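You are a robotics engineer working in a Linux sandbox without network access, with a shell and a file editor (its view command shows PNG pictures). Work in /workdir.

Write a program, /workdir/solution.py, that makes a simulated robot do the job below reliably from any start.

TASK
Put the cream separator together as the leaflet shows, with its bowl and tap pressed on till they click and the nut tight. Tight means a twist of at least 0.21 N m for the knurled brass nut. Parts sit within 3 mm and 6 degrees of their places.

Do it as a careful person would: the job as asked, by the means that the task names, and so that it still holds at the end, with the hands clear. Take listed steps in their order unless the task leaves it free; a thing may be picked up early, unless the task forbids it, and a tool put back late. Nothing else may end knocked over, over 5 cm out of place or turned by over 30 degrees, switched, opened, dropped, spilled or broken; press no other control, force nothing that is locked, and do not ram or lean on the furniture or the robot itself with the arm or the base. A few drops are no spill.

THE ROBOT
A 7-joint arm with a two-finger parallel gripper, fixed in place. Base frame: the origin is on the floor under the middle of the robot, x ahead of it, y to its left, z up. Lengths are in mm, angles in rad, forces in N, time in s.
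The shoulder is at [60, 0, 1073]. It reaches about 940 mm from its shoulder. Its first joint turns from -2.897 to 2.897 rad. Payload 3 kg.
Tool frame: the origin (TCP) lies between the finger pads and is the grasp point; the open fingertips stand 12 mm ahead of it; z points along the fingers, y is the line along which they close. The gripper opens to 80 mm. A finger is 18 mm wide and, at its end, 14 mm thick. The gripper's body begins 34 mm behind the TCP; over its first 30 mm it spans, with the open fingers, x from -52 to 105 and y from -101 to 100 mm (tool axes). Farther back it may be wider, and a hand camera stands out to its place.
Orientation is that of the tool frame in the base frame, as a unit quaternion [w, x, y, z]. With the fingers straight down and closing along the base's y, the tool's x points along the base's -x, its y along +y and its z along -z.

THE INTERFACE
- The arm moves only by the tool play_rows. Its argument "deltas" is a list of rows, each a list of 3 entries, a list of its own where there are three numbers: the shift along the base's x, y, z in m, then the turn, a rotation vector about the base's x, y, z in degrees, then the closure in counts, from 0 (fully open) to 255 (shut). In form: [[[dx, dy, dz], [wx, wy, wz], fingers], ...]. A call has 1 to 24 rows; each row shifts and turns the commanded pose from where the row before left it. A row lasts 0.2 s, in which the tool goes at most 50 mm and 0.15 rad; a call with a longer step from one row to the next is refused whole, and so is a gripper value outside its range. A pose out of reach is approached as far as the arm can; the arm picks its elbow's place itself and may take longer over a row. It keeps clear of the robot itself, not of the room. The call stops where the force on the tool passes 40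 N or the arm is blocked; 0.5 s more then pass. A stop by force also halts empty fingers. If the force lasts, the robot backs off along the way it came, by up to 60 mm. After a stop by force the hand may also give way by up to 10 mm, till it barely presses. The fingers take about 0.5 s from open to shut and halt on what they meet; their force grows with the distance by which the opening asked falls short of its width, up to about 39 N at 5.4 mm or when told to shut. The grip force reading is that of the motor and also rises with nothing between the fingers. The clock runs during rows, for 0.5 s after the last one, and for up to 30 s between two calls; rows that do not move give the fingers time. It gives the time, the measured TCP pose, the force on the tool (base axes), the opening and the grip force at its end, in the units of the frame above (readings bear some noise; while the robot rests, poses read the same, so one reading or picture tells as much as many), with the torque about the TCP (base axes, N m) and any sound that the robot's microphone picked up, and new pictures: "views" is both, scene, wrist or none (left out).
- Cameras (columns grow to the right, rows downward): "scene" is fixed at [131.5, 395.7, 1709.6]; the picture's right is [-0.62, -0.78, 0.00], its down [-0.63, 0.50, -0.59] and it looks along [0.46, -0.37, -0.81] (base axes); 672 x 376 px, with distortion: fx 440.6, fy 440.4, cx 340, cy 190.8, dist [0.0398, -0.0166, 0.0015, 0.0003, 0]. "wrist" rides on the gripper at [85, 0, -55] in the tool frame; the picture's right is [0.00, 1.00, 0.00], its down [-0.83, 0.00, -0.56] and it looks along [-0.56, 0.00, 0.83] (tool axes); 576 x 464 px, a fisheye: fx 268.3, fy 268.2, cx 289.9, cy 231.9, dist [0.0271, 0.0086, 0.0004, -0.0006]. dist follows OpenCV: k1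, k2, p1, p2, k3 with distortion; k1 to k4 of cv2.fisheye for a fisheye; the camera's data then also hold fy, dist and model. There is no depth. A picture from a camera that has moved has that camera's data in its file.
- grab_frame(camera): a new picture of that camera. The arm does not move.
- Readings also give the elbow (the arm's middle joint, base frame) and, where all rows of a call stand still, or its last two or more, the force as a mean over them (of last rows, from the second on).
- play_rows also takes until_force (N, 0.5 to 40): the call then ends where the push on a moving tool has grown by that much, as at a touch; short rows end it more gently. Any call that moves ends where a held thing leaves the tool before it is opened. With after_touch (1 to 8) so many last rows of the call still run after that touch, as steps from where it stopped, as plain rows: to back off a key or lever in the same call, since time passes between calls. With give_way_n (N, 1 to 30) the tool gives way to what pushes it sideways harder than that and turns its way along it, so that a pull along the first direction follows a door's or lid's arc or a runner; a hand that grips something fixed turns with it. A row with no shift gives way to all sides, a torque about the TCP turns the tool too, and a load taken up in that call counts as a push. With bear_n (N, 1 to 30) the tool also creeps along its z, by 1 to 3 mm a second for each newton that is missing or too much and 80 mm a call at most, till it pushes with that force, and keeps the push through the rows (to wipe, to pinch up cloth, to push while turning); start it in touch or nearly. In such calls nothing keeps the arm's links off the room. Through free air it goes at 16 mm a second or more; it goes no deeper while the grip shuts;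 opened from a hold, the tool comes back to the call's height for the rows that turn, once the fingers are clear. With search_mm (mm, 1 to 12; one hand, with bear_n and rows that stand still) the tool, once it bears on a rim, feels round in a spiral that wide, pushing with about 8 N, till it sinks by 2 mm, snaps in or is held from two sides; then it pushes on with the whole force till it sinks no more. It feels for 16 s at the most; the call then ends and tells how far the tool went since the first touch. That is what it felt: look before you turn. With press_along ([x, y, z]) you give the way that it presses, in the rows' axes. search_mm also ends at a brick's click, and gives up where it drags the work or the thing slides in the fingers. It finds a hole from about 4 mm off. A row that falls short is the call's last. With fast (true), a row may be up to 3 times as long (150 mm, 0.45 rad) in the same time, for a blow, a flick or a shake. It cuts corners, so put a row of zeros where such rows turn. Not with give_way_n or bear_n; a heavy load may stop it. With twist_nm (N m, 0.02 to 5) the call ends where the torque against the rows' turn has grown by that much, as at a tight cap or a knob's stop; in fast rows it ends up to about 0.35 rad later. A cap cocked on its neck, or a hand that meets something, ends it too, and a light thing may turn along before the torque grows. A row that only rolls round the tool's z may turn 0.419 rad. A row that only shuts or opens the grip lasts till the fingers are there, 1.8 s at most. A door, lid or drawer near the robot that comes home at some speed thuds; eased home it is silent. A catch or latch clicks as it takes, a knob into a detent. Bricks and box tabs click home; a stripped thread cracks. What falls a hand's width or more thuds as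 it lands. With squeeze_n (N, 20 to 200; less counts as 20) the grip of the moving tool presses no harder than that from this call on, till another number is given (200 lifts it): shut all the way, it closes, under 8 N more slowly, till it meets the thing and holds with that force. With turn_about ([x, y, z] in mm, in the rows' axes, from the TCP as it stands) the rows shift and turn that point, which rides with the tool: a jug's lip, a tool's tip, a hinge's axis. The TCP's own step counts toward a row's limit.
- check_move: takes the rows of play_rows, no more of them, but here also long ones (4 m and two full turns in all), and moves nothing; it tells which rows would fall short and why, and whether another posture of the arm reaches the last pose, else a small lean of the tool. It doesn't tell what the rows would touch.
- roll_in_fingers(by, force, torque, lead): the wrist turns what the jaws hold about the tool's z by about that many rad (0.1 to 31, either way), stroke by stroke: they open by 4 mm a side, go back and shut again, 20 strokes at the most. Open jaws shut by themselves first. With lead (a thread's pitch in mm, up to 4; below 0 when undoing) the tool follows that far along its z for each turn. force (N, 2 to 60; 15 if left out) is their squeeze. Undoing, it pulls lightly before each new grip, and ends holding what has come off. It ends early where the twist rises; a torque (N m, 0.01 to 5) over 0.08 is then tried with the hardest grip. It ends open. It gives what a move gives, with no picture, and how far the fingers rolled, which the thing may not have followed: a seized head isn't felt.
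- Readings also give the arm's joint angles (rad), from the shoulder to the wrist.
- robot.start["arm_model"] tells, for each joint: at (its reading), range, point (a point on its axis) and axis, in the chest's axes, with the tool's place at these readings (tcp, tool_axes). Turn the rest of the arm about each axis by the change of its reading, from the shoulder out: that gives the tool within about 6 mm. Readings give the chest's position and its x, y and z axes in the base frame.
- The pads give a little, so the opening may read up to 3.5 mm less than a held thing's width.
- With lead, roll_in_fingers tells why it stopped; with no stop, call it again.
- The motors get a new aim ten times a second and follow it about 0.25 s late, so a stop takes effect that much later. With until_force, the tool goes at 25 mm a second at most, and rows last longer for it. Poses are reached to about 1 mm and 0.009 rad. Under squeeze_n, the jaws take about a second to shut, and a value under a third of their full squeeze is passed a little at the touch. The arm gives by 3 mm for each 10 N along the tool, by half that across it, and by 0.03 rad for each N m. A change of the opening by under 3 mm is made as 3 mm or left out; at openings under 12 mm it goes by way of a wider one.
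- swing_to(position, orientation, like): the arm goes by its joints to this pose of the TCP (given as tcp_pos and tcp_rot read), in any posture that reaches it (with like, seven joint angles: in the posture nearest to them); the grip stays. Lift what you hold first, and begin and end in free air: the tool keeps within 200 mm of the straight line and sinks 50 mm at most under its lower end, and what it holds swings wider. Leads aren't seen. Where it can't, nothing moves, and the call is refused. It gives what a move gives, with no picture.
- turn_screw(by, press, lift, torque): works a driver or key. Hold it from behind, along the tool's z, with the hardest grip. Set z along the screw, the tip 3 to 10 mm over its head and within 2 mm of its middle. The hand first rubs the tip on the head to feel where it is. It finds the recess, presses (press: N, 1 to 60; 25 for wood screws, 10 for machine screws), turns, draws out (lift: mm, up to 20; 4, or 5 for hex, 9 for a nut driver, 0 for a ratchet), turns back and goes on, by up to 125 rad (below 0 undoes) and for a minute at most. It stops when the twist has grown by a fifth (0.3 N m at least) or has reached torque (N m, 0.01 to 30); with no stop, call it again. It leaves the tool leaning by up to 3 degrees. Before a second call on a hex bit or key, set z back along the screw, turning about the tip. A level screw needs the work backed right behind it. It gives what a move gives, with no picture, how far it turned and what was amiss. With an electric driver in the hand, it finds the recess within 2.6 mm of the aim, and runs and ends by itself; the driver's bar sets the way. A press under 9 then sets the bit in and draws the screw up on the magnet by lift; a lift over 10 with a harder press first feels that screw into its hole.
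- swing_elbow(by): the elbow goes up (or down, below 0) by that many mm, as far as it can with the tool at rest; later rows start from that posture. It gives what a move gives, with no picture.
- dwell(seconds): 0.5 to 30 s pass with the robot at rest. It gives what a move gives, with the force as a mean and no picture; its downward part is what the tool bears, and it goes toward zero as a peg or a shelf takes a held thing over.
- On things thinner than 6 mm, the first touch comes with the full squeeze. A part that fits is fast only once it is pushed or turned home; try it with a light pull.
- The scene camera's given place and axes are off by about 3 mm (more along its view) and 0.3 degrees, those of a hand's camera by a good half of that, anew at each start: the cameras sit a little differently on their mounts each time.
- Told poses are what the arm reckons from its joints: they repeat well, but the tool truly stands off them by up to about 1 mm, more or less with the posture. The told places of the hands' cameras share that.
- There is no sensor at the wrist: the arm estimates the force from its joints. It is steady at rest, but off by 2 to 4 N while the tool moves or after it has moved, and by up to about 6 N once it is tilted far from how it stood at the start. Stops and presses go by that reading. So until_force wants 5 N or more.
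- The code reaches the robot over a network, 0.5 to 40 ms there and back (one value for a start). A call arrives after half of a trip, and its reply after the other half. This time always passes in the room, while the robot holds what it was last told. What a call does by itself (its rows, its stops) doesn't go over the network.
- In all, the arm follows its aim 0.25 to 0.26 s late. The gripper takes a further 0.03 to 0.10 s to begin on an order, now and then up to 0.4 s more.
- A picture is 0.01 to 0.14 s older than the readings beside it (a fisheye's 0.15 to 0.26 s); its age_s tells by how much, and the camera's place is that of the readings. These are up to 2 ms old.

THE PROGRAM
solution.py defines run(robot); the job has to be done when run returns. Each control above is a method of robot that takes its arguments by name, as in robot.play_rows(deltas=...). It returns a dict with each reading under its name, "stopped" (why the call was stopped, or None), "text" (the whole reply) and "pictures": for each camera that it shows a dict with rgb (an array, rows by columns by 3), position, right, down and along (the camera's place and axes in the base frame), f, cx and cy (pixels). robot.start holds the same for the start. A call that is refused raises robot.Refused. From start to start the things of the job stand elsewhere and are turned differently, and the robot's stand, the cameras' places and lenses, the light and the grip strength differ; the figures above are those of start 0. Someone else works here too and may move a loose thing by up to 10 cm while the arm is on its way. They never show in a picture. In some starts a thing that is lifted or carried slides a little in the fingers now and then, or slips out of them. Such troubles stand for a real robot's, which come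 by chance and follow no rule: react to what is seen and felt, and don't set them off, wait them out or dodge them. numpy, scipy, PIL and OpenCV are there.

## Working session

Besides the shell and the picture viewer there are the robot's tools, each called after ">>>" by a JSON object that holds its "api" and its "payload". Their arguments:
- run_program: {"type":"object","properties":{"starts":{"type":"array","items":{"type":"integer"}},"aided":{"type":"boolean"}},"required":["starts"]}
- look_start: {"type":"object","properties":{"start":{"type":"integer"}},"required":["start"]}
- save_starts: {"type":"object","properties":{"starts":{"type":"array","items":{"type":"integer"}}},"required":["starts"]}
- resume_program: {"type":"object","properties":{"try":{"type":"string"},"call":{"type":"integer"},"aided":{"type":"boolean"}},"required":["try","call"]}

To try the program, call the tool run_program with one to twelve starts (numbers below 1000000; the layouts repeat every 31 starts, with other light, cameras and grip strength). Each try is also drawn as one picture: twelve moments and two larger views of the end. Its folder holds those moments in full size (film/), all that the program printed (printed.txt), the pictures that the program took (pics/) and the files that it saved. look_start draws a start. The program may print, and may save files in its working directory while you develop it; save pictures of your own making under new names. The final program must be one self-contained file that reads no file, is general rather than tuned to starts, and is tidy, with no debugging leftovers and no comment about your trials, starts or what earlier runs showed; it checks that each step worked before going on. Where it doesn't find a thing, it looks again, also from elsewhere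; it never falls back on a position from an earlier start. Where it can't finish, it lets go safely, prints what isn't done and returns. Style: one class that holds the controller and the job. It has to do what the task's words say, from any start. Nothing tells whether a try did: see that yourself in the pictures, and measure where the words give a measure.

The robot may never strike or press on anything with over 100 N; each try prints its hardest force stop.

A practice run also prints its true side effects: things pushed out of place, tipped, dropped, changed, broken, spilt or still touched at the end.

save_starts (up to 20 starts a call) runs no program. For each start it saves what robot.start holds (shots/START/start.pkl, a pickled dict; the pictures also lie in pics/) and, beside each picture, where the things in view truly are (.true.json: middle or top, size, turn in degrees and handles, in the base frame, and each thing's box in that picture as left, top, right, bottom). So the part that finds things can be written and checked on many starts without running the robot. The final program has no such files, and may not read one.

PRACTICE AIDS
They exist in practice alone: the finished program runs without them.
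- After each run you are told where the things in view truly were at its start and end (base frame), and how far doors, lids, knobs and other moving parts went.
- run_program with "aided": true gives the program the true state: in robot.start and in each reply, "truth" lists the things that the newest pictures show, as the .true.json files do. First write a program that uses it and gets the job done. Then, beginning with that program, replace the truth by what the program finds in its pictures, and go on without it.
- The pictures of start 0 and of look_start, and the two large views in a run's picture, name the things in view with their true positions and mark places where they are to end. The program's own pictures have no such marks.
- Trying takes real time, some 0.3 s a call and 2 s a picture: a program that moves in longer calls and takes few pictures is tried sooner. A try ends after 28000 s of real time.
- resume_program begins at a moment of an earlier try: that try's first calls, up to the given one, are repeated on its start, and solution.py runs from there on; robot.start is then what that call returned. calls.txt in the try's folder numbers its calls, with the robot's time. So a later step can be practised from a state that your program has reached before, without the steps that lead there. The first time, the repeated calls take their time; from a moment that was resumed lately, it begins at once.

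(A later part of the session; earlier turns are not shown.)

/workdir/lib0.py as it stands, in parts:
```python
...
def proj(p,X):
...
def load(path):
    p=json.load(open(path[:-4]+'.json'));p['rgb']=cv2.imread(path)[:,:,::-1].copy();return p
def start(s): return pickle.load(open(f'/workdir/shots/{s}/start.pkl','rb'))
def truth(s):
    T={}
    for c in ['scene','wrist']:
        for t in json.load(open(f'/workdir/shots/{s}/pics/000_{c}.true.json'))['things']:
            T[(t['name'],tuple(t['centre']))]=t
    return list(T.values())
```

```bash
cd /workdir/runs/004_start19; ls . film pics | head -120; cut -c1-330 printed.txt | head -70; head -20 calls.txt | cut -c1-200
```

```text
.:
blue_side.pkl
blue_top1000.pkl
blue_top900.pkl
calls.txt
cham_side.pkl
cham_top1000.pkl
cham_top900.pkl
film
film.png
float_side.pkl
float_top900.pkl
hood_side.pkl
hood_top900.pkl
leaf_0_225.pkl
leaf_0_360.pkl
leaf_0_90.pkl
leaf_1_225.pkl
leaf_1_360.pkl
leaf_1_90.pkl
leaf_2_225.pkl
leaf_2_360.pkl
leaf_2_90.pkl
leaf_all.pkl
nut_side.pkl
nut_top860.pkl
pics
printed.txt
red_side.pkl
red_top1000.pkl
red_top890.pkl
sep_side.pkl
sep_top1100.pkl
sep_top980.pkl
solution.py
tank_side.pkl
tank_top1050.pkl
tank_top940.pkl
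tap_side.pkl
tap_top940.pkl
yellow_side.pkl
yellow_top900.pkl

film:
00_0s.png
01_6s.png
02_18s.png
03_24s.png
04_30s.png
05_36s.png
06_48s.png
07_53s.png
08_59s.png
09_65s.png
10_76s.png
11_78s.png

pics:
000_scene.json
000_scene.png
000_wrist.json
000_wrist.png
003_wrist.json
003_wrist.png
005_wrist.json
005_wrist.png
008_wrist.json
008_wrist.png
010_wrist.json
010_wrist.png
012_wrist.json
012_wrist.png
014_wrist.json
014_wrist.png
016_wrist.json
016_wrist.png
019_wrist.json
019_wrist.png
021_wrist.json
021_wrist.png
023_wrist.json
023_wrist.png
029_wrist.json
029_wrist.png
031_wrist.json
031_wrist.png
033_wrist.json
033_wrist.png
038_wrist.json
038_wrist.png
040_wrist.json
040_wrist.png
042_wrist.json
042_wrist.png
047_wrist.json
047_wrist.png
049_wrist.json
049_wrist.png
051_wrist.json
051_wrist.png
056_wrist.json
056_wrist.png
058_wrist.json
058_wrist.png
063_wrist.json
063_wrist.png
065_wrist.json
065_wrist.png
067_wrist.json
067_wrist.png
072_wrist.json
072_wrist.png
074_wrist.json
074_wrist.png
079_wrist.json
079_wrist.png
081_wrist.json
081_wrist.png
084_wrist.json
084_wrist.png
dict_keys(['stopped', 'text', 'time_s', 'tcp_pos', 'tcp_rot', 'contact_force', 'ft_torque', 'gripper_width', 'grip_force', 'joint angles', 'elbow', 'chest position', 'chest axes', 'truth', 'pictures', 'arm_model'])
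go [ 450.  250. 1150.] | time_s: 1.1; tcp_pos: [450.5, 250.1, 1149.9]; tcp_rot: [-0.001, -0.001, 1.0, 0.0]; contact_force: [-1.3, -1.2, 0.3]; ft_torque: [-0.03, -0.13, -0.05]; gripper_width: 80.1; grip_force: 0.1; joint angles: [0.787, -0.305, -0.194, 2.19, -0.059, 1.255, 0.618]; elbow: [59.1, -24.0, 1398.9]; joints allow a turn
go [ 656.3  225.  1008.9] | time_s: 3.0; tcp_pos: [657.0, 224.2, 1008.9]; tcp_rot: [0.129, 0.001, 0.992, 0.001]; contact_force: [-1.8, -1.4, -0.7]; ft_torque: [0.04, -0.22, -0.04]; gripper_width: 80.1; grip_force: 0.0; joint angles: [0.642, 0.232, -0.279, 2.018, -0.047, 0.658, 0.414]; elbow: [193.8, 72.0, 1362.2]; joints allow a
go [ 799.4  360.  1010.8] | time_s: 4.5; tcp_pos: [799.2, 360.0, 1011.4]; tcp_rot: [0.187, 0.002, 0.982, 0.001]; contact_force: [-2.2, -1.3, -0.4]; ft_torque: [0.07, -0.31, -0.15]; gripper_width: 80.1; grip_force: 0.1; joint angles: [0.651, 0.808, -0.264, 1.145, 0.017, 0.871, 0.492]; elbow: [299.0, 153.8, 1234.0]; joints allow a
go [ 799.4  225.  1010.8] | time_s: 5.7; tcp_pos: [798.9, 225.2, 1010.9]; tcp_rot: [0.193, 0.0, 0.981, 0.002]; contact_force: [0.9, -0.9, 0.1]; ft_torque: [0.09, 0.09, -0.05]; gripper_width: 80.1; grip_force: 0.0; joint angles: [0.522, 0.595, -0.26, 1.515, 0.038, 0.679, 0.307]; elbow: [281.1, 102.8, 1290.1]; joints allow a turn 
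go [ 799.4   90.  1010.8] | time_s: 6.8; tcp_pos: [799.0, 90.0, 1011.5]; tcp_rot: [0.192, 0.0, 0.981, 0.002]; contact_force: [-1.9, 0.2, 0.8]; ft_torque: [-0.09, -0.11, -0.03]; gripper_width: 80.1; grip_force: 0.0; joint angles: [0.335, 0.496, -0.237, 1.674, 0.106, 0.602, 0.072]; elbow: [275.0, 54.1, 1312.9]; joints allow a turn
go [763.7  90.  937.4] | time_s: 7.8; tcp_pos: [763.4, 90.6, 938.3]; tcp_rot: [0.176, 0.001, 0.984, -0.002]; contact_force: [-1.7, -2.2, 0.7]; ft_torque: [0.2, -0.19, 0.0]; gripper_width: 80.1; grip_force: 0.0; joint angles: [0.372, 0.513, -0.255, 1.845, 0.14, 0.452, 0.059]; elbow: [277.0, 62.3, 1309.2]; joints allow a turn abou
go [763.7 225.  937.4] | time_s: 8.9; tcp_pos: [763.8, 224.9, 937.9]; tcp_rot: [0.174, 0.002, 0.985, -0.004]; contact_force: [-0.5, -3.0, -0.1]; ft_torque: [0.12, -0.13, 0.01]; gripper_width: 80.1; grip_force: 0.0; joint angles: [0.571, 0.604, -0.283, 1.691, 0.056, 0.538, 0.323]; elbow: [278.0, 113.0, 1288.1]; joints allow a tur
go [763.7 360.  937.4] | time_s: 10.1; tcp_pos: [764.2, 359.2, 937.4]; tcp_rot: [0.174, 0.0, 0.985, -0.002]; contact_force: [-1.8, -3.7, -0.5]; ft_torque: [0.28, -0.28, 0.11]; gripper_width: 80.1; grip_force: 0.1; joint angles: [0.702, 0.777, -0.276, 1.386, 0.019, 0.695, 0.518]; elbow: [287.1, 162.9, 1242.9]; joints allow a turn
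go [728.3 360.  865.6] | time_s: 11.0; tcp_pos: [728.5, 359.4, 866.6]; tcp_rot: [0.089, -0.001, 0.996, 0.004]; contact_force: [0.3, -1.6, 0.1]; ft_torque: [0.11, 0.14, -0.03]; gripper_width: 80.1; grip_force: 0.0; joint angles: [0.656, 0.827, -0.194, 1.422, 0.086, 0.747, 0.475]; elbow: [297.2, 163.1, 1226.9]; joints allow a turn
go [728.3 225.  865.6] | time_s: 12.1; tcp_pos: [727.5, 225.2, 865.9]; tcp_rot: [0.087, 0.0, 0.996, 0.002]; contact_force: [-1.1, -1.0, 0.3]; ft_torque: [0.02, -0.03, 0.06]; gripper_width: 80.1; grip_force: 0.0; joint angles: [0.534, 0.667, -0.225, 1.719, 0.138, 0.607, 0.262]; elbow: [291.9, 116.0, 1271.9]; joints allow a turn a
go [728.3  90.  865.6] | time_s: 13.3; tcp_pos: [728.3, 90.2, 865.6]; tcp_rot: [0.087, 0.0, 0.996, 0.002]; contact_force: [0.2, -0.6, 0.6]; ft_torque: [-0.02, 0.12, 0.09]; gripper_width: 80.1; grip_force: 0.0; joint angles: [0.337, 0.585, -0.209, 1.862, 0.173, 0.538, 0.03]; elbow: [294.0, 64.0, 1292.1]; joints allow a turn about
go [685.  90. 995.] | time_s: 14.6; tcp_pos: [684.7, 89.9, 994.6]; tcp_rot: [0.0, 0.0, 1.0, -0.002]; contact_force: [-1.1, -2.4, -0.2]; ft_torque: [0.1, -0.09, 0.0]; gripper_width: 80.1; grip_force: 0.0; joint angles: [0.367, 0.332, -0.244, 1.838, 0.091, 0.986, 0.084]; elbow: [234.1, 45.0, 1346.0]; joints allow a turn about the 
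go [ 685.   90. 1020.] | time_s: 15.3; tcp_pos: [684.7, 90.3, 1021.0]; tcp_rot: [-0.001, 0.001, 1.0, -0.002]; contact_force: [-0.8, -3.0, -1.3]; ft_torque: [0.27, -0.07, -0.17]; gripper_width: 80.1; grip_force: 0.0; joint angles: [0.367, 0.304, -0.246, 1.806, 0.082, 1.044, 0.093]; elbow: [227.0, 43.1, 1351.1]; joints allow a tur
go [ 585.  300. 1020.] | time_s: 17.8; tcp_pos: [585.6, 299.0, 1020.6]; tcp_rot: [-0.001, 0.0, 1.0, -0.002]; contact_force: [0.9, -1.6, 0.9]; ft_torque: [0.02, 0.08, -0.02]; gripper_width: 80.1; grip_force: 0.0; joint angles: [0.604, 0.218, -0.091, 1.918, 0.021, 1.009, 0.503]; elbow: [186.9, 78.1, 1363.9]; joints allow a turn ab
go [ 585.  300. 1045.] | time_s: 19.2; tcp_pos: [584.8, 300.0, 1045.6]; tcp_rot: [-0.001, 0.0, 1.0, -0.002]; contact_force: [-0.5, -1.0, -0.2]; ft_torque: [0.05, -0.06, 0.02]; gripper_width: 80.1; grip_force: 0.0; joint angles: [0.604, 0.194, -0.089, 1.885, 0.017, 1.066, 0.508]; elbow: [181.1, 73.8, 1366.8]; joints allow a turn 
go [585. 300. 925.] | time_s: 20.4; tcp_pos: [584.3, 299.6, 925.6]; tcp_rot: [-0.002, 0.0, 1.0, -0.001]; contact_force: [-0.2, -1.7, 0.5]; ft_torque: [0.11, -0.03, -0.09]; gripper_width: 80.1; grip_force: 0.1; joint angles: [0.634, 0.347, -0.12, 2.0, 0.056, 0.801, 0.483]; elbow: [215.0, 101.1, 1342.0]; joints allow a turn about 
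go [500. 300. 925.] | time_s: 21.5; tcp_pos: [499.5, 300.4, 925.3]; tcp_rot: [0.002, 0.0, 1.0, 0.0]; contact_force: [-1.0, -0.4, 0.7]; ft_torque: [0.1, -0.11, -0.04]; gripper_width: 80.1; grip_force: 0.0; joint angles: [0.695, 0.164, -0.094, 2.276, 0.023, 0.702, 0.585]; elbow: [167.0, 78.9, 1371.0]; joints allow a turn about the
go [ 500.  300. 1020.] | time_s: 22.8; tcp_pos: [499.9, 300.0, 1020.7]; tcp_rot: [0.001, 0.001, 1.0, 0.0]; contact_force: [-0.5, -1.8, -0.1]; ft_torque: [0.12, -0.15, -0.11]; gripper_width: 80.1; grip_force: 0.1; joint angles: [0.686, 0.01, -0.087, 2.192, 0.0, 0.937, 0.6]; elbow: [130.9, 49.1, 1388.0]; joints allow a turn about 
go [ 406.  361. 1020.] | time_s: 23.9; tcp_pos: [405.5, 360.8, 1021.0]; tcp_rot: [0.002, 0.001, 1.0, -0.001]; contact_force: [1.2, -2.7, 0.9]; ft_torque: [0.18, 0.12, -0.02]; gripper_width: 80.1; grip_force: 0.0; joint angles: [0.775, -0.084, 0.031, 2.306, -0.002, 0.918, 0.81]; elbow: [97.9, 41.0, 1394.9]; joints allow a turn ab
go [406. 361. 945.] | time_s: 24.8; tcp_pos: [406.2, 360.3, 945.9]; tcp_rot: [0.0, 0.001, 1.0, 0.0]; contact_force: [-0.1, -1.8, 2.6]; ft_torque: [0.11, 0.1, 0.01]; gripper_width: 80.1; grip_force: 0.0; joint angles: [0.766, 0.04, 0.04, 2.375, -0.003, 0.724, 0.808]; elbow: [125.9, 68.1, 1384.9]; joints allow a turn about the too
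go [406. 361. 845.] | time_s: 25.9; tcp_pos: [406.3, 360.5, 845.6]; tcp_rot: [0.0, 0.001, 1.0, 0.0]; contact_force: [0.6, -0.8, 0.3]; ft_torque: [-0.02, -0.03, -0.03]; gripper_width: 80.1; grip_force: 0.1; joint angles: [0.761, 0.265, 0.042, 2.4, -0.024, 0.476, 0.826]; elbow: [175.0, 115.0, 1356.0]; joints allow a turn about the
go [321. 361. 845.] | time_s: 26.9; tcp_pos: [321.2, 360.6, 845.4]; tcp_rot: [0.003, 0.001, 1.0, 0.001]; contact_force: [0.7, -2.1, -0.1]; ft_torque: [0.26, 0.09, -0.01]; gripper_width: 80.1; grip_force: 0.1; joint angles: [0.85, 0.154, 0.089, 2.585, -0.042, 0.401, 0.977]; elbow: [139.7, 101.9, 1373.0]; joints allow a turn about
go [ 321.  361. 1020.] | time_s: 28.2; tcp_pos: [321.2, 360.2, 1021.1]; tcp_rot: [0.001, 0.001, 1.0, 0.001]; contact_force: [0.6, -1.3, -1.3]; ft_torque: [0.04, 0.01, -0.13]; gripper_width: 80.1; grip_force: 0.1; joint angles: [0.897, -0.246, 0.047, 2.48, 0.014, 0.904, 0.934]; elbow: [59.0, 5.0, 1400.2]; joints allow a turn abou
go [ 427.  145. 1020.] | time_s: 29.9; tcp_pos: [427.5, 143.5, 1020.4]; tcp_rot: [-0.001, 0.0, 1.0, 0.002]; contact_force: [-1.7, -0.8, 0.2]; ft_torque: [-0.02, -0.03, -0.1]; gripper_width: 80.1; grip_force: 0.0; joint angles: [0.661, -0.421, -0.288, 2.628, -0.141, 0.923, 0.483]; elbow: [30.0, -53.1, 1394.1]; joints allow a turn
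go [427. 145. 945.] | time_s: 30.8; tcp_pos: [426.6, 144.3, 945.2]; tcp_rot: [0.0, 0.0, 1.0, 0.0]; contact_force: [0.4, -1.4, 0.5]; ft_torque: [0.14, 0.13, 0.15]; gripper_width: 80.1; grip_force: 0.1; joint angles: [0.661, -0.264, -0.302, 2.714, -0.124, 0.682, 0.466]; elbow: [69.9, -23.1, 1399.0]; joints allow a turn about the t
go [427. 145. 845.] | time_s: 31.9; tcp_pos: [427.3, 144.3, 845.8]; tcp_rot: [0.0, 0.001, 1.0, 0.0]; contact_force: [0.7, -1.6, -0.3]; ft_torque: [0.09, 0.04, -0.01]; gripper_width: 80.1; grip_force: 0.0; joint angles: [0.688, 0.049, -0.304, 2.744, 0.044, 0.351, 0.344]; elbow: [148.0, 40.9, 1385.0]; joints allow a turn about the
go [342. 145. 845.] | time_s: 32.9; tcp_pos: [342.5, 144.7, 846.0]; tcp_rot: [0.003, 0.001, 1.0, 0.0]; contact_force: [0.7, -2.4, -0.3]; ft_torque: [0.34, 0.0, -0.02]; gripper_width: 80.1; grip_force: 0.1; joint angles: [0.686, -0.136, -0.248, 2.985, -0.127, 0.286, 0.562]; elbow: [101.0, 7.0, 1396.7]; joints allow a turn about t
go [ 342.  145. 1020.] | time_s: 34.2; tcp_pos: [341.7, 144.4, 1020.7]; tcp_rot: [0.002, 0.0, 1.0, 0.001]; contact_force: [-0.6, -2.3, -1.0]; ft_torque: [0.16, 0.01, -0.15]; gripper_width: 80.1; grip_force: 0.1; joint angles: [0.66, -0.705, -0.192, 2.843, -0.148, 0.997, 0.595]; elbow: [-43.0, -99.9, 1366.0]; joints allow a turn 
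go [ 408.  -42. 1020.] | time_s: 35.9; tcp_pos: [407.8, -42.6, 1020.8]; tcp_rot: [0.0, 0.001, 1.0, 0.001]; contact_force: [0.0, -1.2, -0.5]; ft_torque: [0.04, -0.03, -0.07]; gripper_width: 80.1; grip_force: 0.0; joint angles: [0.431, -0.648, -0.553, 2.737, -0.382, 1.009, 0.185]; elbow: [-44.1, -95.9, 1367.1]; joints allow a turn
go [408. -42. 845.] | time_s: 37.2; tcp_pos: [407.8, -42.4, 846.5]; tcp_rot: [0.0, 0.0, 1.0, 0.001]; contact_force: [0.1, -1.1, 0.5]; ft_torque: [0.08, 0.0, 0.04]; gripper_width: 80.1; grip_force: 0.0; joint angles: [0.604, -0.073, -0.766, 2.878, -0.157, 0.321, -0.012]; elbow: [122.1, -27.1, 1392.1]; joints allow a turn about th
go [323. -42. 845.] | time_s: 40.7; tcp_pos: [323.1, -42.0, 845.4]; tcp_rot: [0.002, 0.001, 1.0, 0.001]; contact_force: [1.2, -1.1, 0.5]; ft_torque: [0.11, 0.09, -0.08]; gripper_width: 80.1; grip_force: 0.0; joint angles: [-1.11, -0.639, 1.367, 3.033, 1.236, 0.668, -0.941]; elbow: [55.0, 192.9, 1337.0]; joints allow a turn about
go [ 323.  -42. 1020.] | time_s: 42.2; tcp_pos: [322.7, -41.7, 1021.0]; tcp_rot: [0.003, 0.0, 1.0, -0.001]; contact_force: [0.5, -1.4, -1.3]; ft_torque: [0.1, 0.03, -0.2]; gripper_width: 80.1; grip_force: 0.0; joint angles: [-1.038, -1.297, 0.836, 2.899, 0.803, 1.459, -0.859]; elbow: [-33.8, 280.0, 1211.9]; joints allow a turn a
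go [ 594.  -70. 1020.] | time_s: 44.1; tcp_pos: [594.0, -70.3, 1021.0]; tcp_rot: [-0.002, 0.0, 1.0, 0.0]; contact_force: [-1.5, -0.5, -0.6]; ft_torque: [-0.21, -0.15, -0.03]; gripper_width: 80.1; grip_force: 0.1; joint angles: [-1.848, -0.796, 1.504, 2.105, 0.846, 1.253, -0.714]; elbow: [200.1, 190.9, 1298.2]; joints allow a tur
go [594. -70. 995.] | time_s: 44.8; tcp_pos: [593.7, -70.4, 995.9]; tcp_rot: [0.0, 0.0, 1.0, 0.0]; contact_force: [0.7, -1.6, 0.8]; ft_torque: [0.17, 0.03, 0.03]; gripper_width: 80.1; grip_force: 0.1; joint angles: [-1.866, -0.801, 1.557, 2.135, 0.88, 1.197, -0.73]; elbow: [205.1, 192.0, 1293.9]; joints allow a turn about the to
go [594. -70. 885.] | time_s: 45.9; tcp_pos: [593.2, -69.8, 885.9]; tcp_rot: [0.0, 0.001, 1.0, 0.0]; contact_force: [-0.5, -2.2, 2.1]; ft_torque: [0.15, -0.08, 0.01]; gripper_width: 80.1; grip_force: 0.1; joint angles: [-2.011, -0.876, 1.822, 2.182, 1.061, 1.021, -0.812]; elbow: [241.0, 197.0, 1260.1]; joints allow a turn about 
go [509. -70. 885.] | time_s: 46.9; tcp_pos: [509.1, -70.7, 885.9]; tcp_rot: [0.003, 0.001, 1.0, 0.0]; contact_force: [0.4, -1.4, 2.3]; ft_torque: [0.21, 0.12, -0.08]; gripper_width: 80.1; grip_force: 0.1; joint angles: [-1.772, -0.801, 1.672, 2.464, 1.089, 0.939, -0.895]; elbow: [187.1, 212.0, 1287.1]; joints allow a turn about
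go [ 509.  -70. 1020.] | time_s: 48.0; tcp_pos: [509.0, -70.3, 1021.3]; tcp_rot: [0.002, 0.001, 1.0, -0.001]; contact_force: [-0.4, -0.6, -1.0]; ft_torque: [0.02, 0.01, -0.15]; gripper_width: 80.1; grip_force: 0.1; joint angles: [-1.552, -0.834, 1.258, 2.386, 0.846, 1.229, -0.787]; elbow: [134.1, 219.0, 1304.1]; joints allow a t
go [ 566.   95. 1020.] | time_s: 49.5; tcp_pos: [565.4, 94.7, 1020.6]; tcp_rot: [0.0, 0.001, 1.0, -0.001]; contact_force: [0.6, -1.4, 1.2]; ft_torque: [0.07, 0.02, 0.03]; gripper_width: 80.1; grip_force: 0.1; joint angles: [-1.457, -0.899, 1.417, 2.182, 0.929, 1.307, -0.463]; elbow: [113.8, 246.9, 1278.9]; joints allow a turn ab
go [566.  95. 845.] | time_s: 50.8; tcp_pos: [566.0, 94.5, 845.3]; tcp_rot: [-0.001, 0.0, 1.0, 0.0]; contact_force: [0.9, -1.3, 0.7]; ft_torque: [0.01, 0.12, 0.02]; gripper_width: 80.1; grip_force: 0.1; joint angles: [-1.66, -0.993, 1.843, 2.244, 1.227, 1.028, -0.586]; elbow: [164.0, 268.1, 1226.8]; joints allow a turn about the
go [481.  95. 845.] | time_s: 51.7; tcp_pos: [480.6, 94.2, 846.0]; tcp_rot: [0.003, 0.001, 1.0, 0.001]; contact_force: [0.2, -1.0, 0.1]; ft_torque: [0.27, 0.06, -0.03]; gripper_width: 80.1; grip_force: 0.1; joint angles: [-1.393, -0.922, 1.747, 2.519, 1.279, 0.958, -0.618]; elbow: [94.1, 271.0, 1252.9]; joints allow a turn about
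go [ 481.   95. 1020.] | time_s: 53.1; tcp_pos: [480.6, 94.7, 1020.2]; tcp_rot: [0.001, 0.001, 1.0, 0.0]; contact_force: [0.1, -1.0, -0.9]; ft_torque: [0.07, 0.04, -0.06]; gripper_width: 80.1; grip_force: 0.1; joint angles: [-1.138, -0.944, 1.213, 2.449, 0.908, 1.295, -0.466]; elbow: [29.9, 248.9, 1281.9]; joints allow a turn ab
go [ 458.  509. 1020.] | time_s: 55.6; tcp_pos: [458.0, 508.4, 1020.7]; tcp_rot: [0.0, 0.001, 1.0, -0.003]; contact_force: [0.4, -2.2, -0.3]; ft_torque: [0.15, 0.0, -0.03]; gripper_width: 80.1; grip_force: 0.1; joint angles: [-1.187, -1.072, 1.616, 1.663, 1.072, 1.489, 0.326]; elbow: [32.1, 289.8, 1221.0]; joints allow a turn ab
go [458. 509. 945.] | time_s: 56.5; tcp_pos: [458.4, 508.1, 946.5]; tcp_rot: [0.0, 0.001, 1.0, 0.0]; contact_force: [-0.5, -2.3, 1.0]; ft_torque: [0.15, -0.05, -0.02]; gripper_width: 80.1; grip_force: 0.1; joint angles: [-1.194, -1.129, 1.719, 1.731, 1.15, 1.37, 0.293]; elbow: [29.1, 301.0, 1197.0]; joints allow a turn about the
go [458. 509. 835.] | time_s: 57.6; tcp_pos: [458.5, 508.0, 835.7]; tcp_rot: [0.0, 0.001, 1.0, 0.0]; contact_force: [0.0, -1.7, 1.6]; ft_torque: [0.12, -0.05, -0.01]; gripper_width: 80.1; grip_force: 0.0; joint angles: [-1.241, -1.257, 1.869, 1.744, 1.295, 1.236, 0.255]; elbow: [34.9, 317.1, 1147.8]; joints allow a turn about th
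go [373. 509. 835.] | time_s: 58.6; tcp_pos: [372.4, 508.4, 835.6]; tcp_rot: [0.002, 0.0, 1.0, 0.002]; contact_force: [-0.1, -0.7, 1.2]; ft_torque: [0.2, 0.09, -0.07]; gripper_width: 80.1; grip_force: 0.1; joint angles: [-1.002, -1.199, 1.855, 1.944, 1.307, 1.182, 0.302]; elbow: [-36.0, 298.0, 1166.1]; joints allow a turn about 
go [ 373.  509. 1020.] | time_s: 60.1; tcp_pos: [372.7, 508.0, 1021.6]; tcp_rot: [0.001, 0.001, 1.0, 0.0]; contact_force: [-0.3, -0.4, -1.9]; ft_torque: [-0.01, -0.01, -0.18]; gripper_width: 80.1; grip_force: 0.1; joint angles: [-0.911, -1.033, 1.541, 1.873, 1.045, 1.44, 0.386]; elbow: [-40.0, 264.0, 1237.2]; joints allow a turn
go [ 677.  561. 1020.] | time_s: 62.0; tcp_pos: [624.3, 551.6, 1020.5]; tcp_rot: [0.002, 0.0, 1.0, -0.002]; contact_force: [-0.7, -1.3, 0.4]; ft_torque: [0.08, -0.08, -0.03]; gripper_width: 80.1; grip_force: 0.1; joint angles: [-2.117, -1.267, 1.913, 0.433, 1.133, 1.707, 0.613]; elbow: [287.1, 224.0, 1141.1]; out of reach, appro
go [677. 561. 845.] | time_s: 63.5; tcp_pos: [625.0, 551.0, 846.2]; tcp_rot: [0.001, 0.0, 1.0, 0.0]; contact_force: [0.1, -2.5, 1.2]; ft_torque: [0.21, -0.06, 0.1]; gripper_width: 80.1; grip_force: 0.1; joint angles: [-1.908, -1.401, 1.988, 0.852, 1.162, 1.379, 0.459]; elbow: [236.0, 274.1, 1093.9]; joints allow a turn about the
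go [592. 561. 845.] | time_s: 65.2; tcp_pos: [540.9, 551.1, 845.9]; tcp_rot: [0.0, 0.0, 1.0, 0.0]; contact_force: [1.1, -0.7, 0.7]; ft_torque: [0.01, 0.17, 0.0]; gripper_width: 80.1; grip_force: 0.0; joint angles: [-1.566, -1.285, 1.962, 1.323, 1.182, 1.281, 0.37]; elbow: [135.1, 312.1, 1132.2]; joints allow a turn about the too
go [ 592.  561. 1020.] | time_s: 66.5; tcp_pos: [540.4, 550.4, 1020.4]; tcp_rot: [0.001, 0.0, 1.0, -0.001]; contact_force: [0.7, -0.5, -1.4]; ft_torque: [-0.01, 0.07, 0.05]; gripper_width: 80.1; grip_force: 0.1; joint angles: [-1.567, -1.089, 1.817, 1.218, 1.033, 1.527, 0.429]; elbow: [138.8, 290.1, 1202.2]; joints allow a turn 
go [ 608.9  815.1 1020. ] | time_s: 67.9; tcp_pos: [545.2, 622.2, 1021.0]; tcp_rot: [0.001, -0.132, 0.991, -0.001]; contact_force: [0.0, -1.6, 1.1]; ft_torque: [0.14, -0.08, -0.06]; gripper_width: 80.1; grip_force: 0.0; joint angles: [-1.97, -1.244, 1.981, 0.468, 1.063, 1.686, 0.475]; elbow: [250.9, 256.0, 1143.2]; out of reach,
go [608.9 815.1 885. ] | time_s: 69.2; tcp_pos: [545.9, 622.4, 885.8]; tcp_rot: [0.0, -0.133, 0.991, -0.001]; contact_force: [-0.4, -1.8, 1.1]; ft_torque: [0.07, -0.13, 0.06]; gripper_width: 80.1; grip_force: 0.1; joint angles: [-1.759, -1.389, 1.883, 0.84, 1.225, 1.466, 0.323]; elbow: [196.0, 295.2, 1105.1]; joints allow a turn
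go [558. 747. 885.] | time_s: 71.0; tcp_pos: [494.5, 555.4, 885.3]; tcp_rot: [0.0, -0.132, 0.991, -0.001]; contact_force: [-0.4, -0.5, 0.2]; ft_torque: [-0.09, -0.03, -0.04]; gripper_width: 80.1; grip_force: 0.0; joint angles: [-1.391, -1.265, 1.831, 1.468, 1.23, 1.356, 0.096]; elbow: [83.0, 317.0, 1148.1]; joints allow a turn a
go [ 558.  747. 1020.] | time_s: 72.8; tcp_pos: [493.3, 555.7, 1020.3]; tcp_rot: [0.0, -0.133, 0.991, -0.001]; contact_force: [0.1, -0.5, 0.3]; ft_torque: [0.04, 0.02, 0.04]; gripper_width: 80.1; grip_force: 0.0; joint angles: [-1.391, -1.127, 1.693, 1.372, 1.112, 1.548, 0.143]; elbow: [89.1, 299.9, 1200.0]; joints allow a turn 
go [ 480.6  855.1 1020. ] | time_s: 74.0; tcp_pos: [415.8, 663.3, 1019.6]; tcp_rot: [0.002, -0.196, 0.981, -0.001]; contact_force: [0.8, -2.3, 0.6]; ft_torque: [0.19, 0.01, 0.08]; gripper_width: 80.1; grip_force: 0.1; joint angles: [-1.435, -1.173, 1.777, 1.051, 1.121, 1.595, 0.297]; elbow: [100.0, 306.0, 1180.0]; joints allow a
go [480.6 855.1 805. ] | time_s: 75.5; tcp_pos: [416.0, 663.8, 805.1]; tcp_rot: [0.001, -0.196, 0.981, 0.001]; contact_force: [-2.1, -1.9, 1.5]; ft_torque: [0.18, -0.33, -0.11]; gripper_width: 80.1; grip_force: 0.0; joint angles: [-1.415, -1.429, 1.927, 1.159, 1.292, 1.306, 0.236]; elbow: [87.0, 324.9, 1089.0]; joints allow a tu
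go [439. 781. 805.] | time_s: 76.4; tcp_pos: [374.0, 589.7, 805.2]; tcp_rot: [0.002, -0.197, 0.98, 0.005]; contact_force: [0.6, -1.2, 0.5]; ft_torque: [0.2, 0.07, -0.04]; gripper_width: 80.1; grip_force: 0.1; joint angles: [-1.138, -1.316, 1.918, 1.639, 1.333, 1.211, 0.054]; elbow: [-1.0, 317.2, 1124.7]; joints allow a turn abou
go [ 439.  781. 1050.] | time_s: 78.1; tcp_pos: [374.1, 589.1, 1050.3]; tcp_rot: [0.002, -0.196, 0.981, 0.001]; contact_force: [-1.1, -2.0, -0.8]; ft_torque: [0.19, -0.2, -0.19]; gripper_width: 80.1; grip_force: 0.0; joint angles: [-1.089, -1.066, 1.611, 1.529, 1.065, 1.552, 0.143]; elbow: [3.9, 284.9, 1223.1]; joints allow a tu
1 1.1 s play_rows
2 3.0 s play_rows
3 3.0 s grab_frame
4 4.5 s play_rows
5 4.6 s grab_frame
6 5.7 s play_rows
7 5.7 s grab_frame
8 6.8 s play_rows
9 6.8 s grab_frame
10 7.8 s play_rows
11 7.8 s grab_frame
12 8.9 s play_rows
13 8.9 s grab_frame
14 10.1 s play_rows
15 10.1 s grab_frame
16 11.0 s play_rows
17 11.0 s grab_frame
18 12.1 s play_rows
19 12.1 s grab_frame
20 13.3 s play_rows
```

```bash
cd /workdir; cat > tools_leaf.py <<'E'
from lib0 import *
d='runs/004_start19/'
o=np.array([727.,430,742]);u=np.array([0.006,-1,0]);v=np.array([138,0,274.]);v/=np.linalg.norm(v)
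s=4
rows=[]
for r,(v0,v1) in enumerate([(170,285),(85,200),(-5,110)]):
    ims=[]
    for y,(u0,u1) in zip([360,225,90],[(0,145),(135,280),(270,420)]):
        p=pickle.load(open(d+f'leaf_{r}_{y}.pkl','rb'))['pictures']['wrist']
        U,V=np.meshgrid(np.arange(u0,u1,1/s),np.arange(v1,v0,-1/s))
        uv=proj(p,o+U[...,None]*u+V[...,None]*v).astype(np.float32)
        ims.append(cv2.remap(p['rgb'][:,:,::-1],uv[...,0],uv[...,1],cv2.INTER_CUBIC))
    rows.append(np.hstack(ims))
cv2.imwrite('tmp/a.png',np.vstack(rows))
E
python3 tools_leaf.py
```

```text
(no output)
```

View /workdir/tmp/a.png

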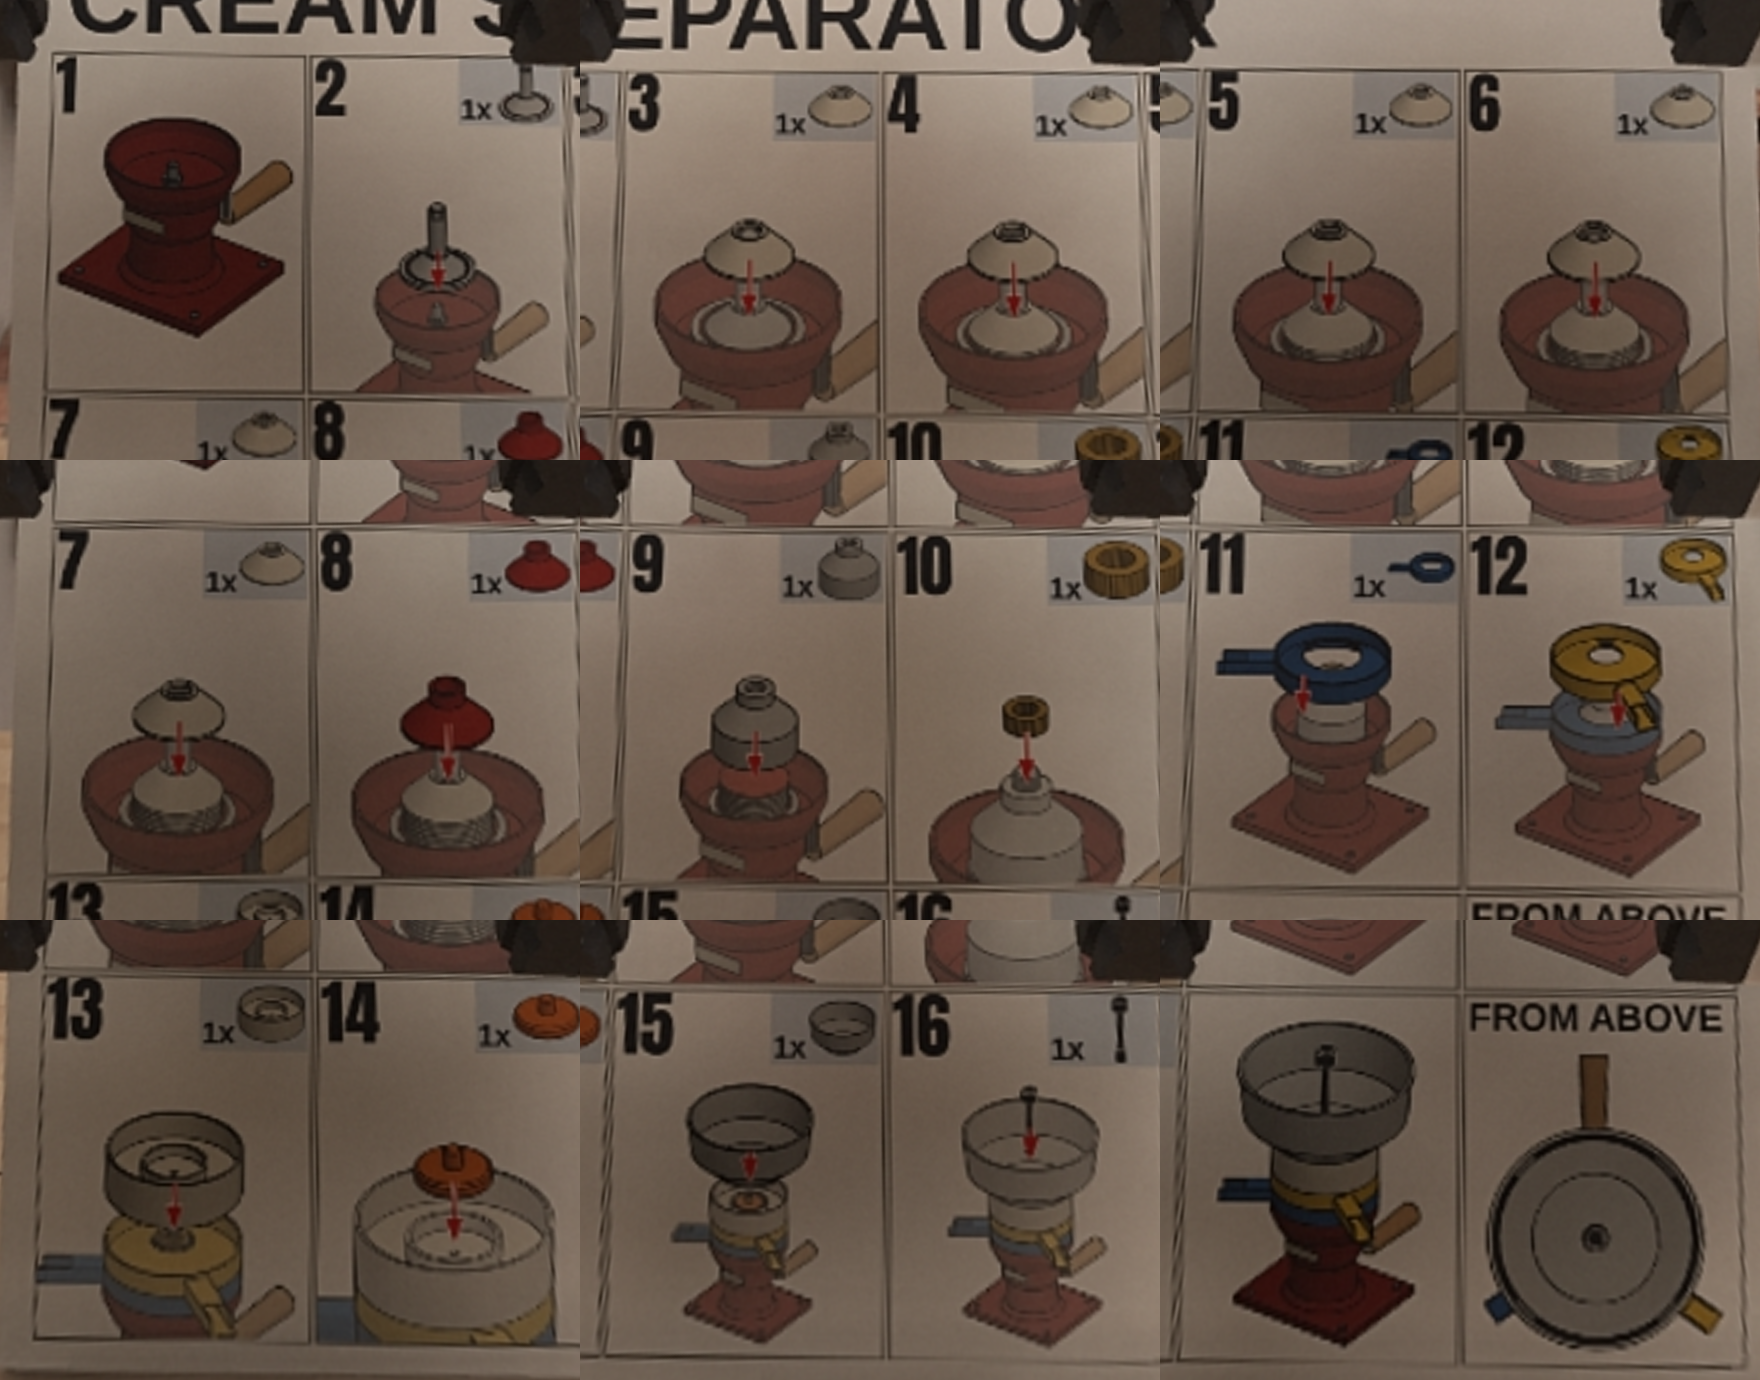

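```bash
cd /workdir; cat > tools_v.py <<'E'
from lib0 import *
import sys
def persp(p,X,half,n=560,up=None):
    o=np.array(p['position']);z=np.array(X,float)-o;dist=np.linalg.norm(z);z/=dist
    x=np.cross(z,[0,0,1.]) if abs(z[2])<0.97 else -np.array(p['right'])
    x=x-z*(x@z);x/=np.linalg.norm(x);y=np.cross(z,x)
    g=np.linspace(-half,half,n);U,V=np.meshgrid(g,g)
    uv=proj(p,np.array(X)+U[...,None]*x+V[...,None]*y).astype(np.float32)
    return cv2.remap(np.ascontiguousarray(p['rgb'][:,:,::-1]),uv[...,0],uv[...,1],cv2.INTER_CUBIC)
def pk(d,n,c='wrist'): return pickle.load(open(f'{d}/{n}.pkl','rb'))['pictures'][c]
def grid(ims,n,path='tmp/a.png'):
    ims=list(ims)
    while len(ims)%n: ims.append(np.zeros_like(ims[0]))
    cv2.imwrite(path,np.vstack([np.hstack(ims[i:i+n]) for i in range(0,len(ims),n)]))
E
python3 -c "
from tools_v import *
d='runs/004_start19'
L=[('sep_top980',(500,300,860),100),('sep_side',(500,300,850),100),('blue_top900',(360,145,755),120),('blue_side',(360,145,755),110),('yellow_top900',(323,-20,755),120),('yellow_side',(323,-20,755),110),('tank_top940',(509,-70,790),130),('tank_side',(509,-70,790),130),('float_side',(481,95,750),40),('red_top890',(373,509,785),45),('red_side',(373,509,785),45),('cham_side',(287,277,765),80)]
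grid([persp(pk(d,n),X,h,450) for n,X,h in L],4)
"
```

```text
(no output)
```

View /workdir/tmp/a.png

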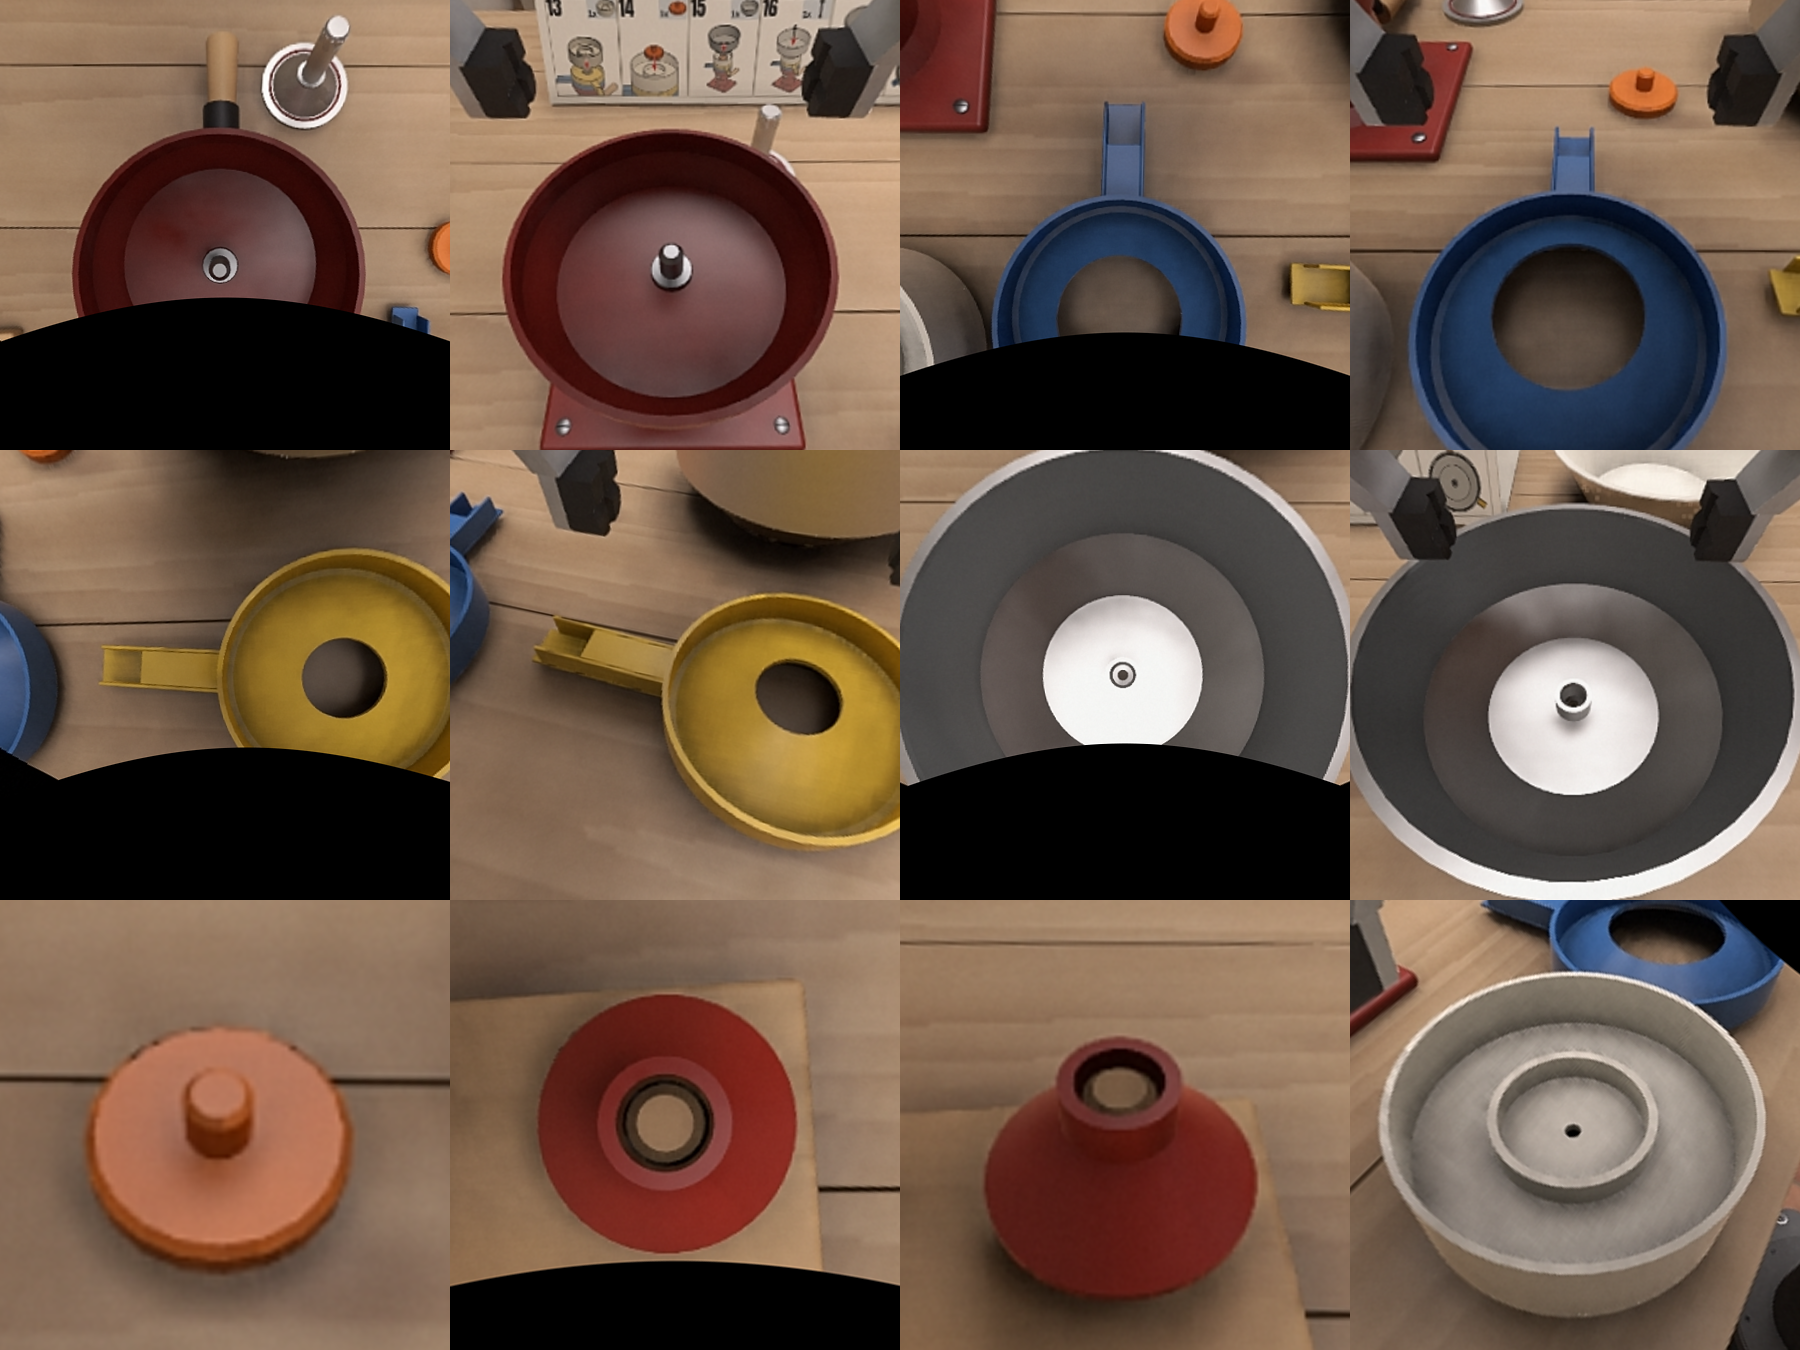

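```bash
cd /workdir; cat > kin0.py <<'E'
from lib0 import *
from scipy.optimize import least_squares
class Kin:
    def __init__(s,st):
        m=st['arm_model'];s.at=np.array(m['at']);s.rng=np.array(m['range']);s.c=np.array(st['chest position'])
        s.P=np.array(m['point'])+s.c;s.A=np.array(m['axis']);s.A/=np.linalg.norm(s.A,axis=1)[:,None]
        s.t=np.array(m['tcp'])+s.c;s.T=Rot.from_matrix(np.array(m['tool_axes']).T).as_matrix()
    def fk(s,q):
        R=np.eye(3);t=np.zeros(3);P=[];A=[]
        for i in range(7):
            P.append(R@s.P[i]+t);A.append(R@s.A[i])
            r=Rot.from_rotvec(s.A[i]*(q[i]-s.at[i])).as_matrix()
            t=R@(s.P[i]-r@s.P[i])+t;R=R@r
        return R@s.t+t,R@s.T,np.array(P),np.array(A)
E
python3 -c "
from kin0 import *
np.set_printoptions(suppress=True,precision=2,linewidth=150)
for s in [0,19]:
  k=Kin(start(s))
  p,R,P,A=k.fk(np.zeros(7));print(p,R,P,A,sep='\n')
k=Kin(start(19))
print(k.fk([-2.117, -1.267, 1.913, 0.433, 1.133, 1.707, 0.613])[:3])
print(k.fk([-1.11, -0.639, 1.367, 3.033, 1.236, 0.668, -0.941])[:3])
import collections
D=collections.defaultdict(list)
for s in range(31):
  for t in truth(s): D[t['name']].append(np.hypot(t['centre'][0]-60,t['centre'][1]))
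for n,v in D.items(): print(n,np.sort(v).round()[[0,1,2,len(v)//4,len(v)//2,3*len(v)//4,-4,-3,-2,-1]])
"; grep -h "out of reach" runs/004_start19/printed.txt | cut -c250-600 | head -3
```

```text
[ -28.09   -0.02 1980.02]
[[ 1. -0.  0.]
 [ 0.  1. -0.]
 [-0.  0.  1.]]
[[  59.9     0.1  1073.1 ]
 [  59.9     0.1  1073.1 ]
 [  59.92    0.06 1389.14]
 [ 142.4     0.05 1389.08]
 [  59.94    0.   1773.08]
 [  59.94    0.   1773.08]
 [ -28.04   -0.   1880.02]]
[[ 0.  0.  1.]
 [-0.  1.  0.]
 [ 0. -0.  1.]
 [-0.  1.  0.]
 [ 0. -0.  1.]
 [-0.  1.  0.]
 [ 0. -0.  1.]]
[ -28.04    0.04 1979.86]
[[ 1.  0.  0.]
 [-0.  1. -0.]
 [-0.  0.  1.]]
[[  59.9     0.1  1072.9 ]
 [  59.9     0.1  1072.9 ]
 [  59.92    0.15 1388.94]
 [ 142.39    0.08 1388.91]
 [  59.96    0.1  1772.91]
 [  59.96    0.1  1772.91]
 [ -28.08    0.07 1879.86]]
[[ 0.  0.  1.]
 [-0.  1.  0.]
 [ 0.  0.  1.]
 [-0.  1.  0.]
 [ 0. -0.  1.]
 [ 0.  1.  0.]
 [ 0. -0.  1.]]
(array([ 623.86,  552.13, 1021.31]), array([[-1., -0.,  0.],
       [-0.,  1., -0.],
       [-0., -0., -1.]]), array([[  59.9 ,    0.1 , 1072.9 ],
       [  59.9 ,    0.1 , 1072.9 ],
       [ 216.58,  257.77, 1167.46],
       [ 287.26,  224.43, 1141.11],
       [ 551.12,  502.03, 1228.11],
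       [ 551.12,  502.03, 1228.11],
       [ 623.53,  552.43, 1121.31]]))
(array([322.95, -41.38, 845.28]), array([[-1.,  0.,  0.],
       [ 0.,  1.,  0.],
       [-0.,  0., -1.]]), array([[  59.9 ,    0.1 , 1072.9 ],
       [  59.9 ,    0.1 , 1072.9 ],
       [ -23.87,  168.93, 1326.6 ],
       [  54.45,  192.77, 1336.57],
       [ 270.63,   29.5 , 1052.2 ],
       [ 270.63,   29.5 , 1052.2 ],
       [ 322.69,  -41.55,  945.28]]))
white cone disc [374. 395. 395. 501. 561. 629. 717. 721. 730. 754.]
red top disc [461. 481. 484. 507. 577. 604. 612. 618. 618. 639.]
separator bowl hood [584. 585. 628. 664. 738. 761. 787. 788. 792. 797.]
blue skim milk spout [269. 280. 317. 400. 497. 582. 597. 597. 598. 638.]
yellow cream spout [266. 279. 314. 480. 594. 701. 714. 728. 751. 762.]
white float chamber [354. 355. 357. 394. 450. 483. 501. 516. 527. 529.]
orange float [432. 447. 519. 640. 719. 766. 837. 840. 843. 844.]
separator milk tank [454. 486. 499. 635. 763. 869. 881. 896. 906. 908.]
separator bowl base [606. 609. 640. 686. 732. 794. 844. 869. 888. 895.]
knurled brass nut [444. 483. 484. 655. 711. 782. 832. 844. 844. 868.]
black milk tap [621. 671. 673. 731. 789. 832. 869. 884. 898. 902.]
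disc holder [454. 461. 478. 535. 572. 590. 601. 602. 622. 631.]
cream separator crank [568. 611. 705. 611. 705. 708. 611. 705. 708. 708.]
, 0.433, 1.133, 1.707, 0.613]; elbow: [287.1, 224.0, 1141.1]; out of reach, approached as far as the arm can: row 6 (row 6: the arm is stretched; short by 9.0 mm and 0.0 rad); joints allow a turn about the tool's z of: [1.396, -4.189]; chest position: [-0.1, 0.1, 1072.9]; chest axes: [[1.0, -0.0001, 0.0], [0.0001, 1.0, 0.0], [0.0, 0.0, 1.0]]
 1.981, 0.468, 1.063, 1.686, 0.475]; elbow: [250.9, 256.0, 1143.2]; out of reach, approached as far as the arm can: row 3 (row 3: the arm is stretched; short by 37.0 mm and 0.14 rad); joints allow a turn about the tool's z of: [1.571, -4.189]; chest position: [0.0, -0.0, 1072.9]; chest axes: [[1.0, -0.0001, -0.0001], [0.0001, 1.0, 0.0], [0.0001, 0.0
```

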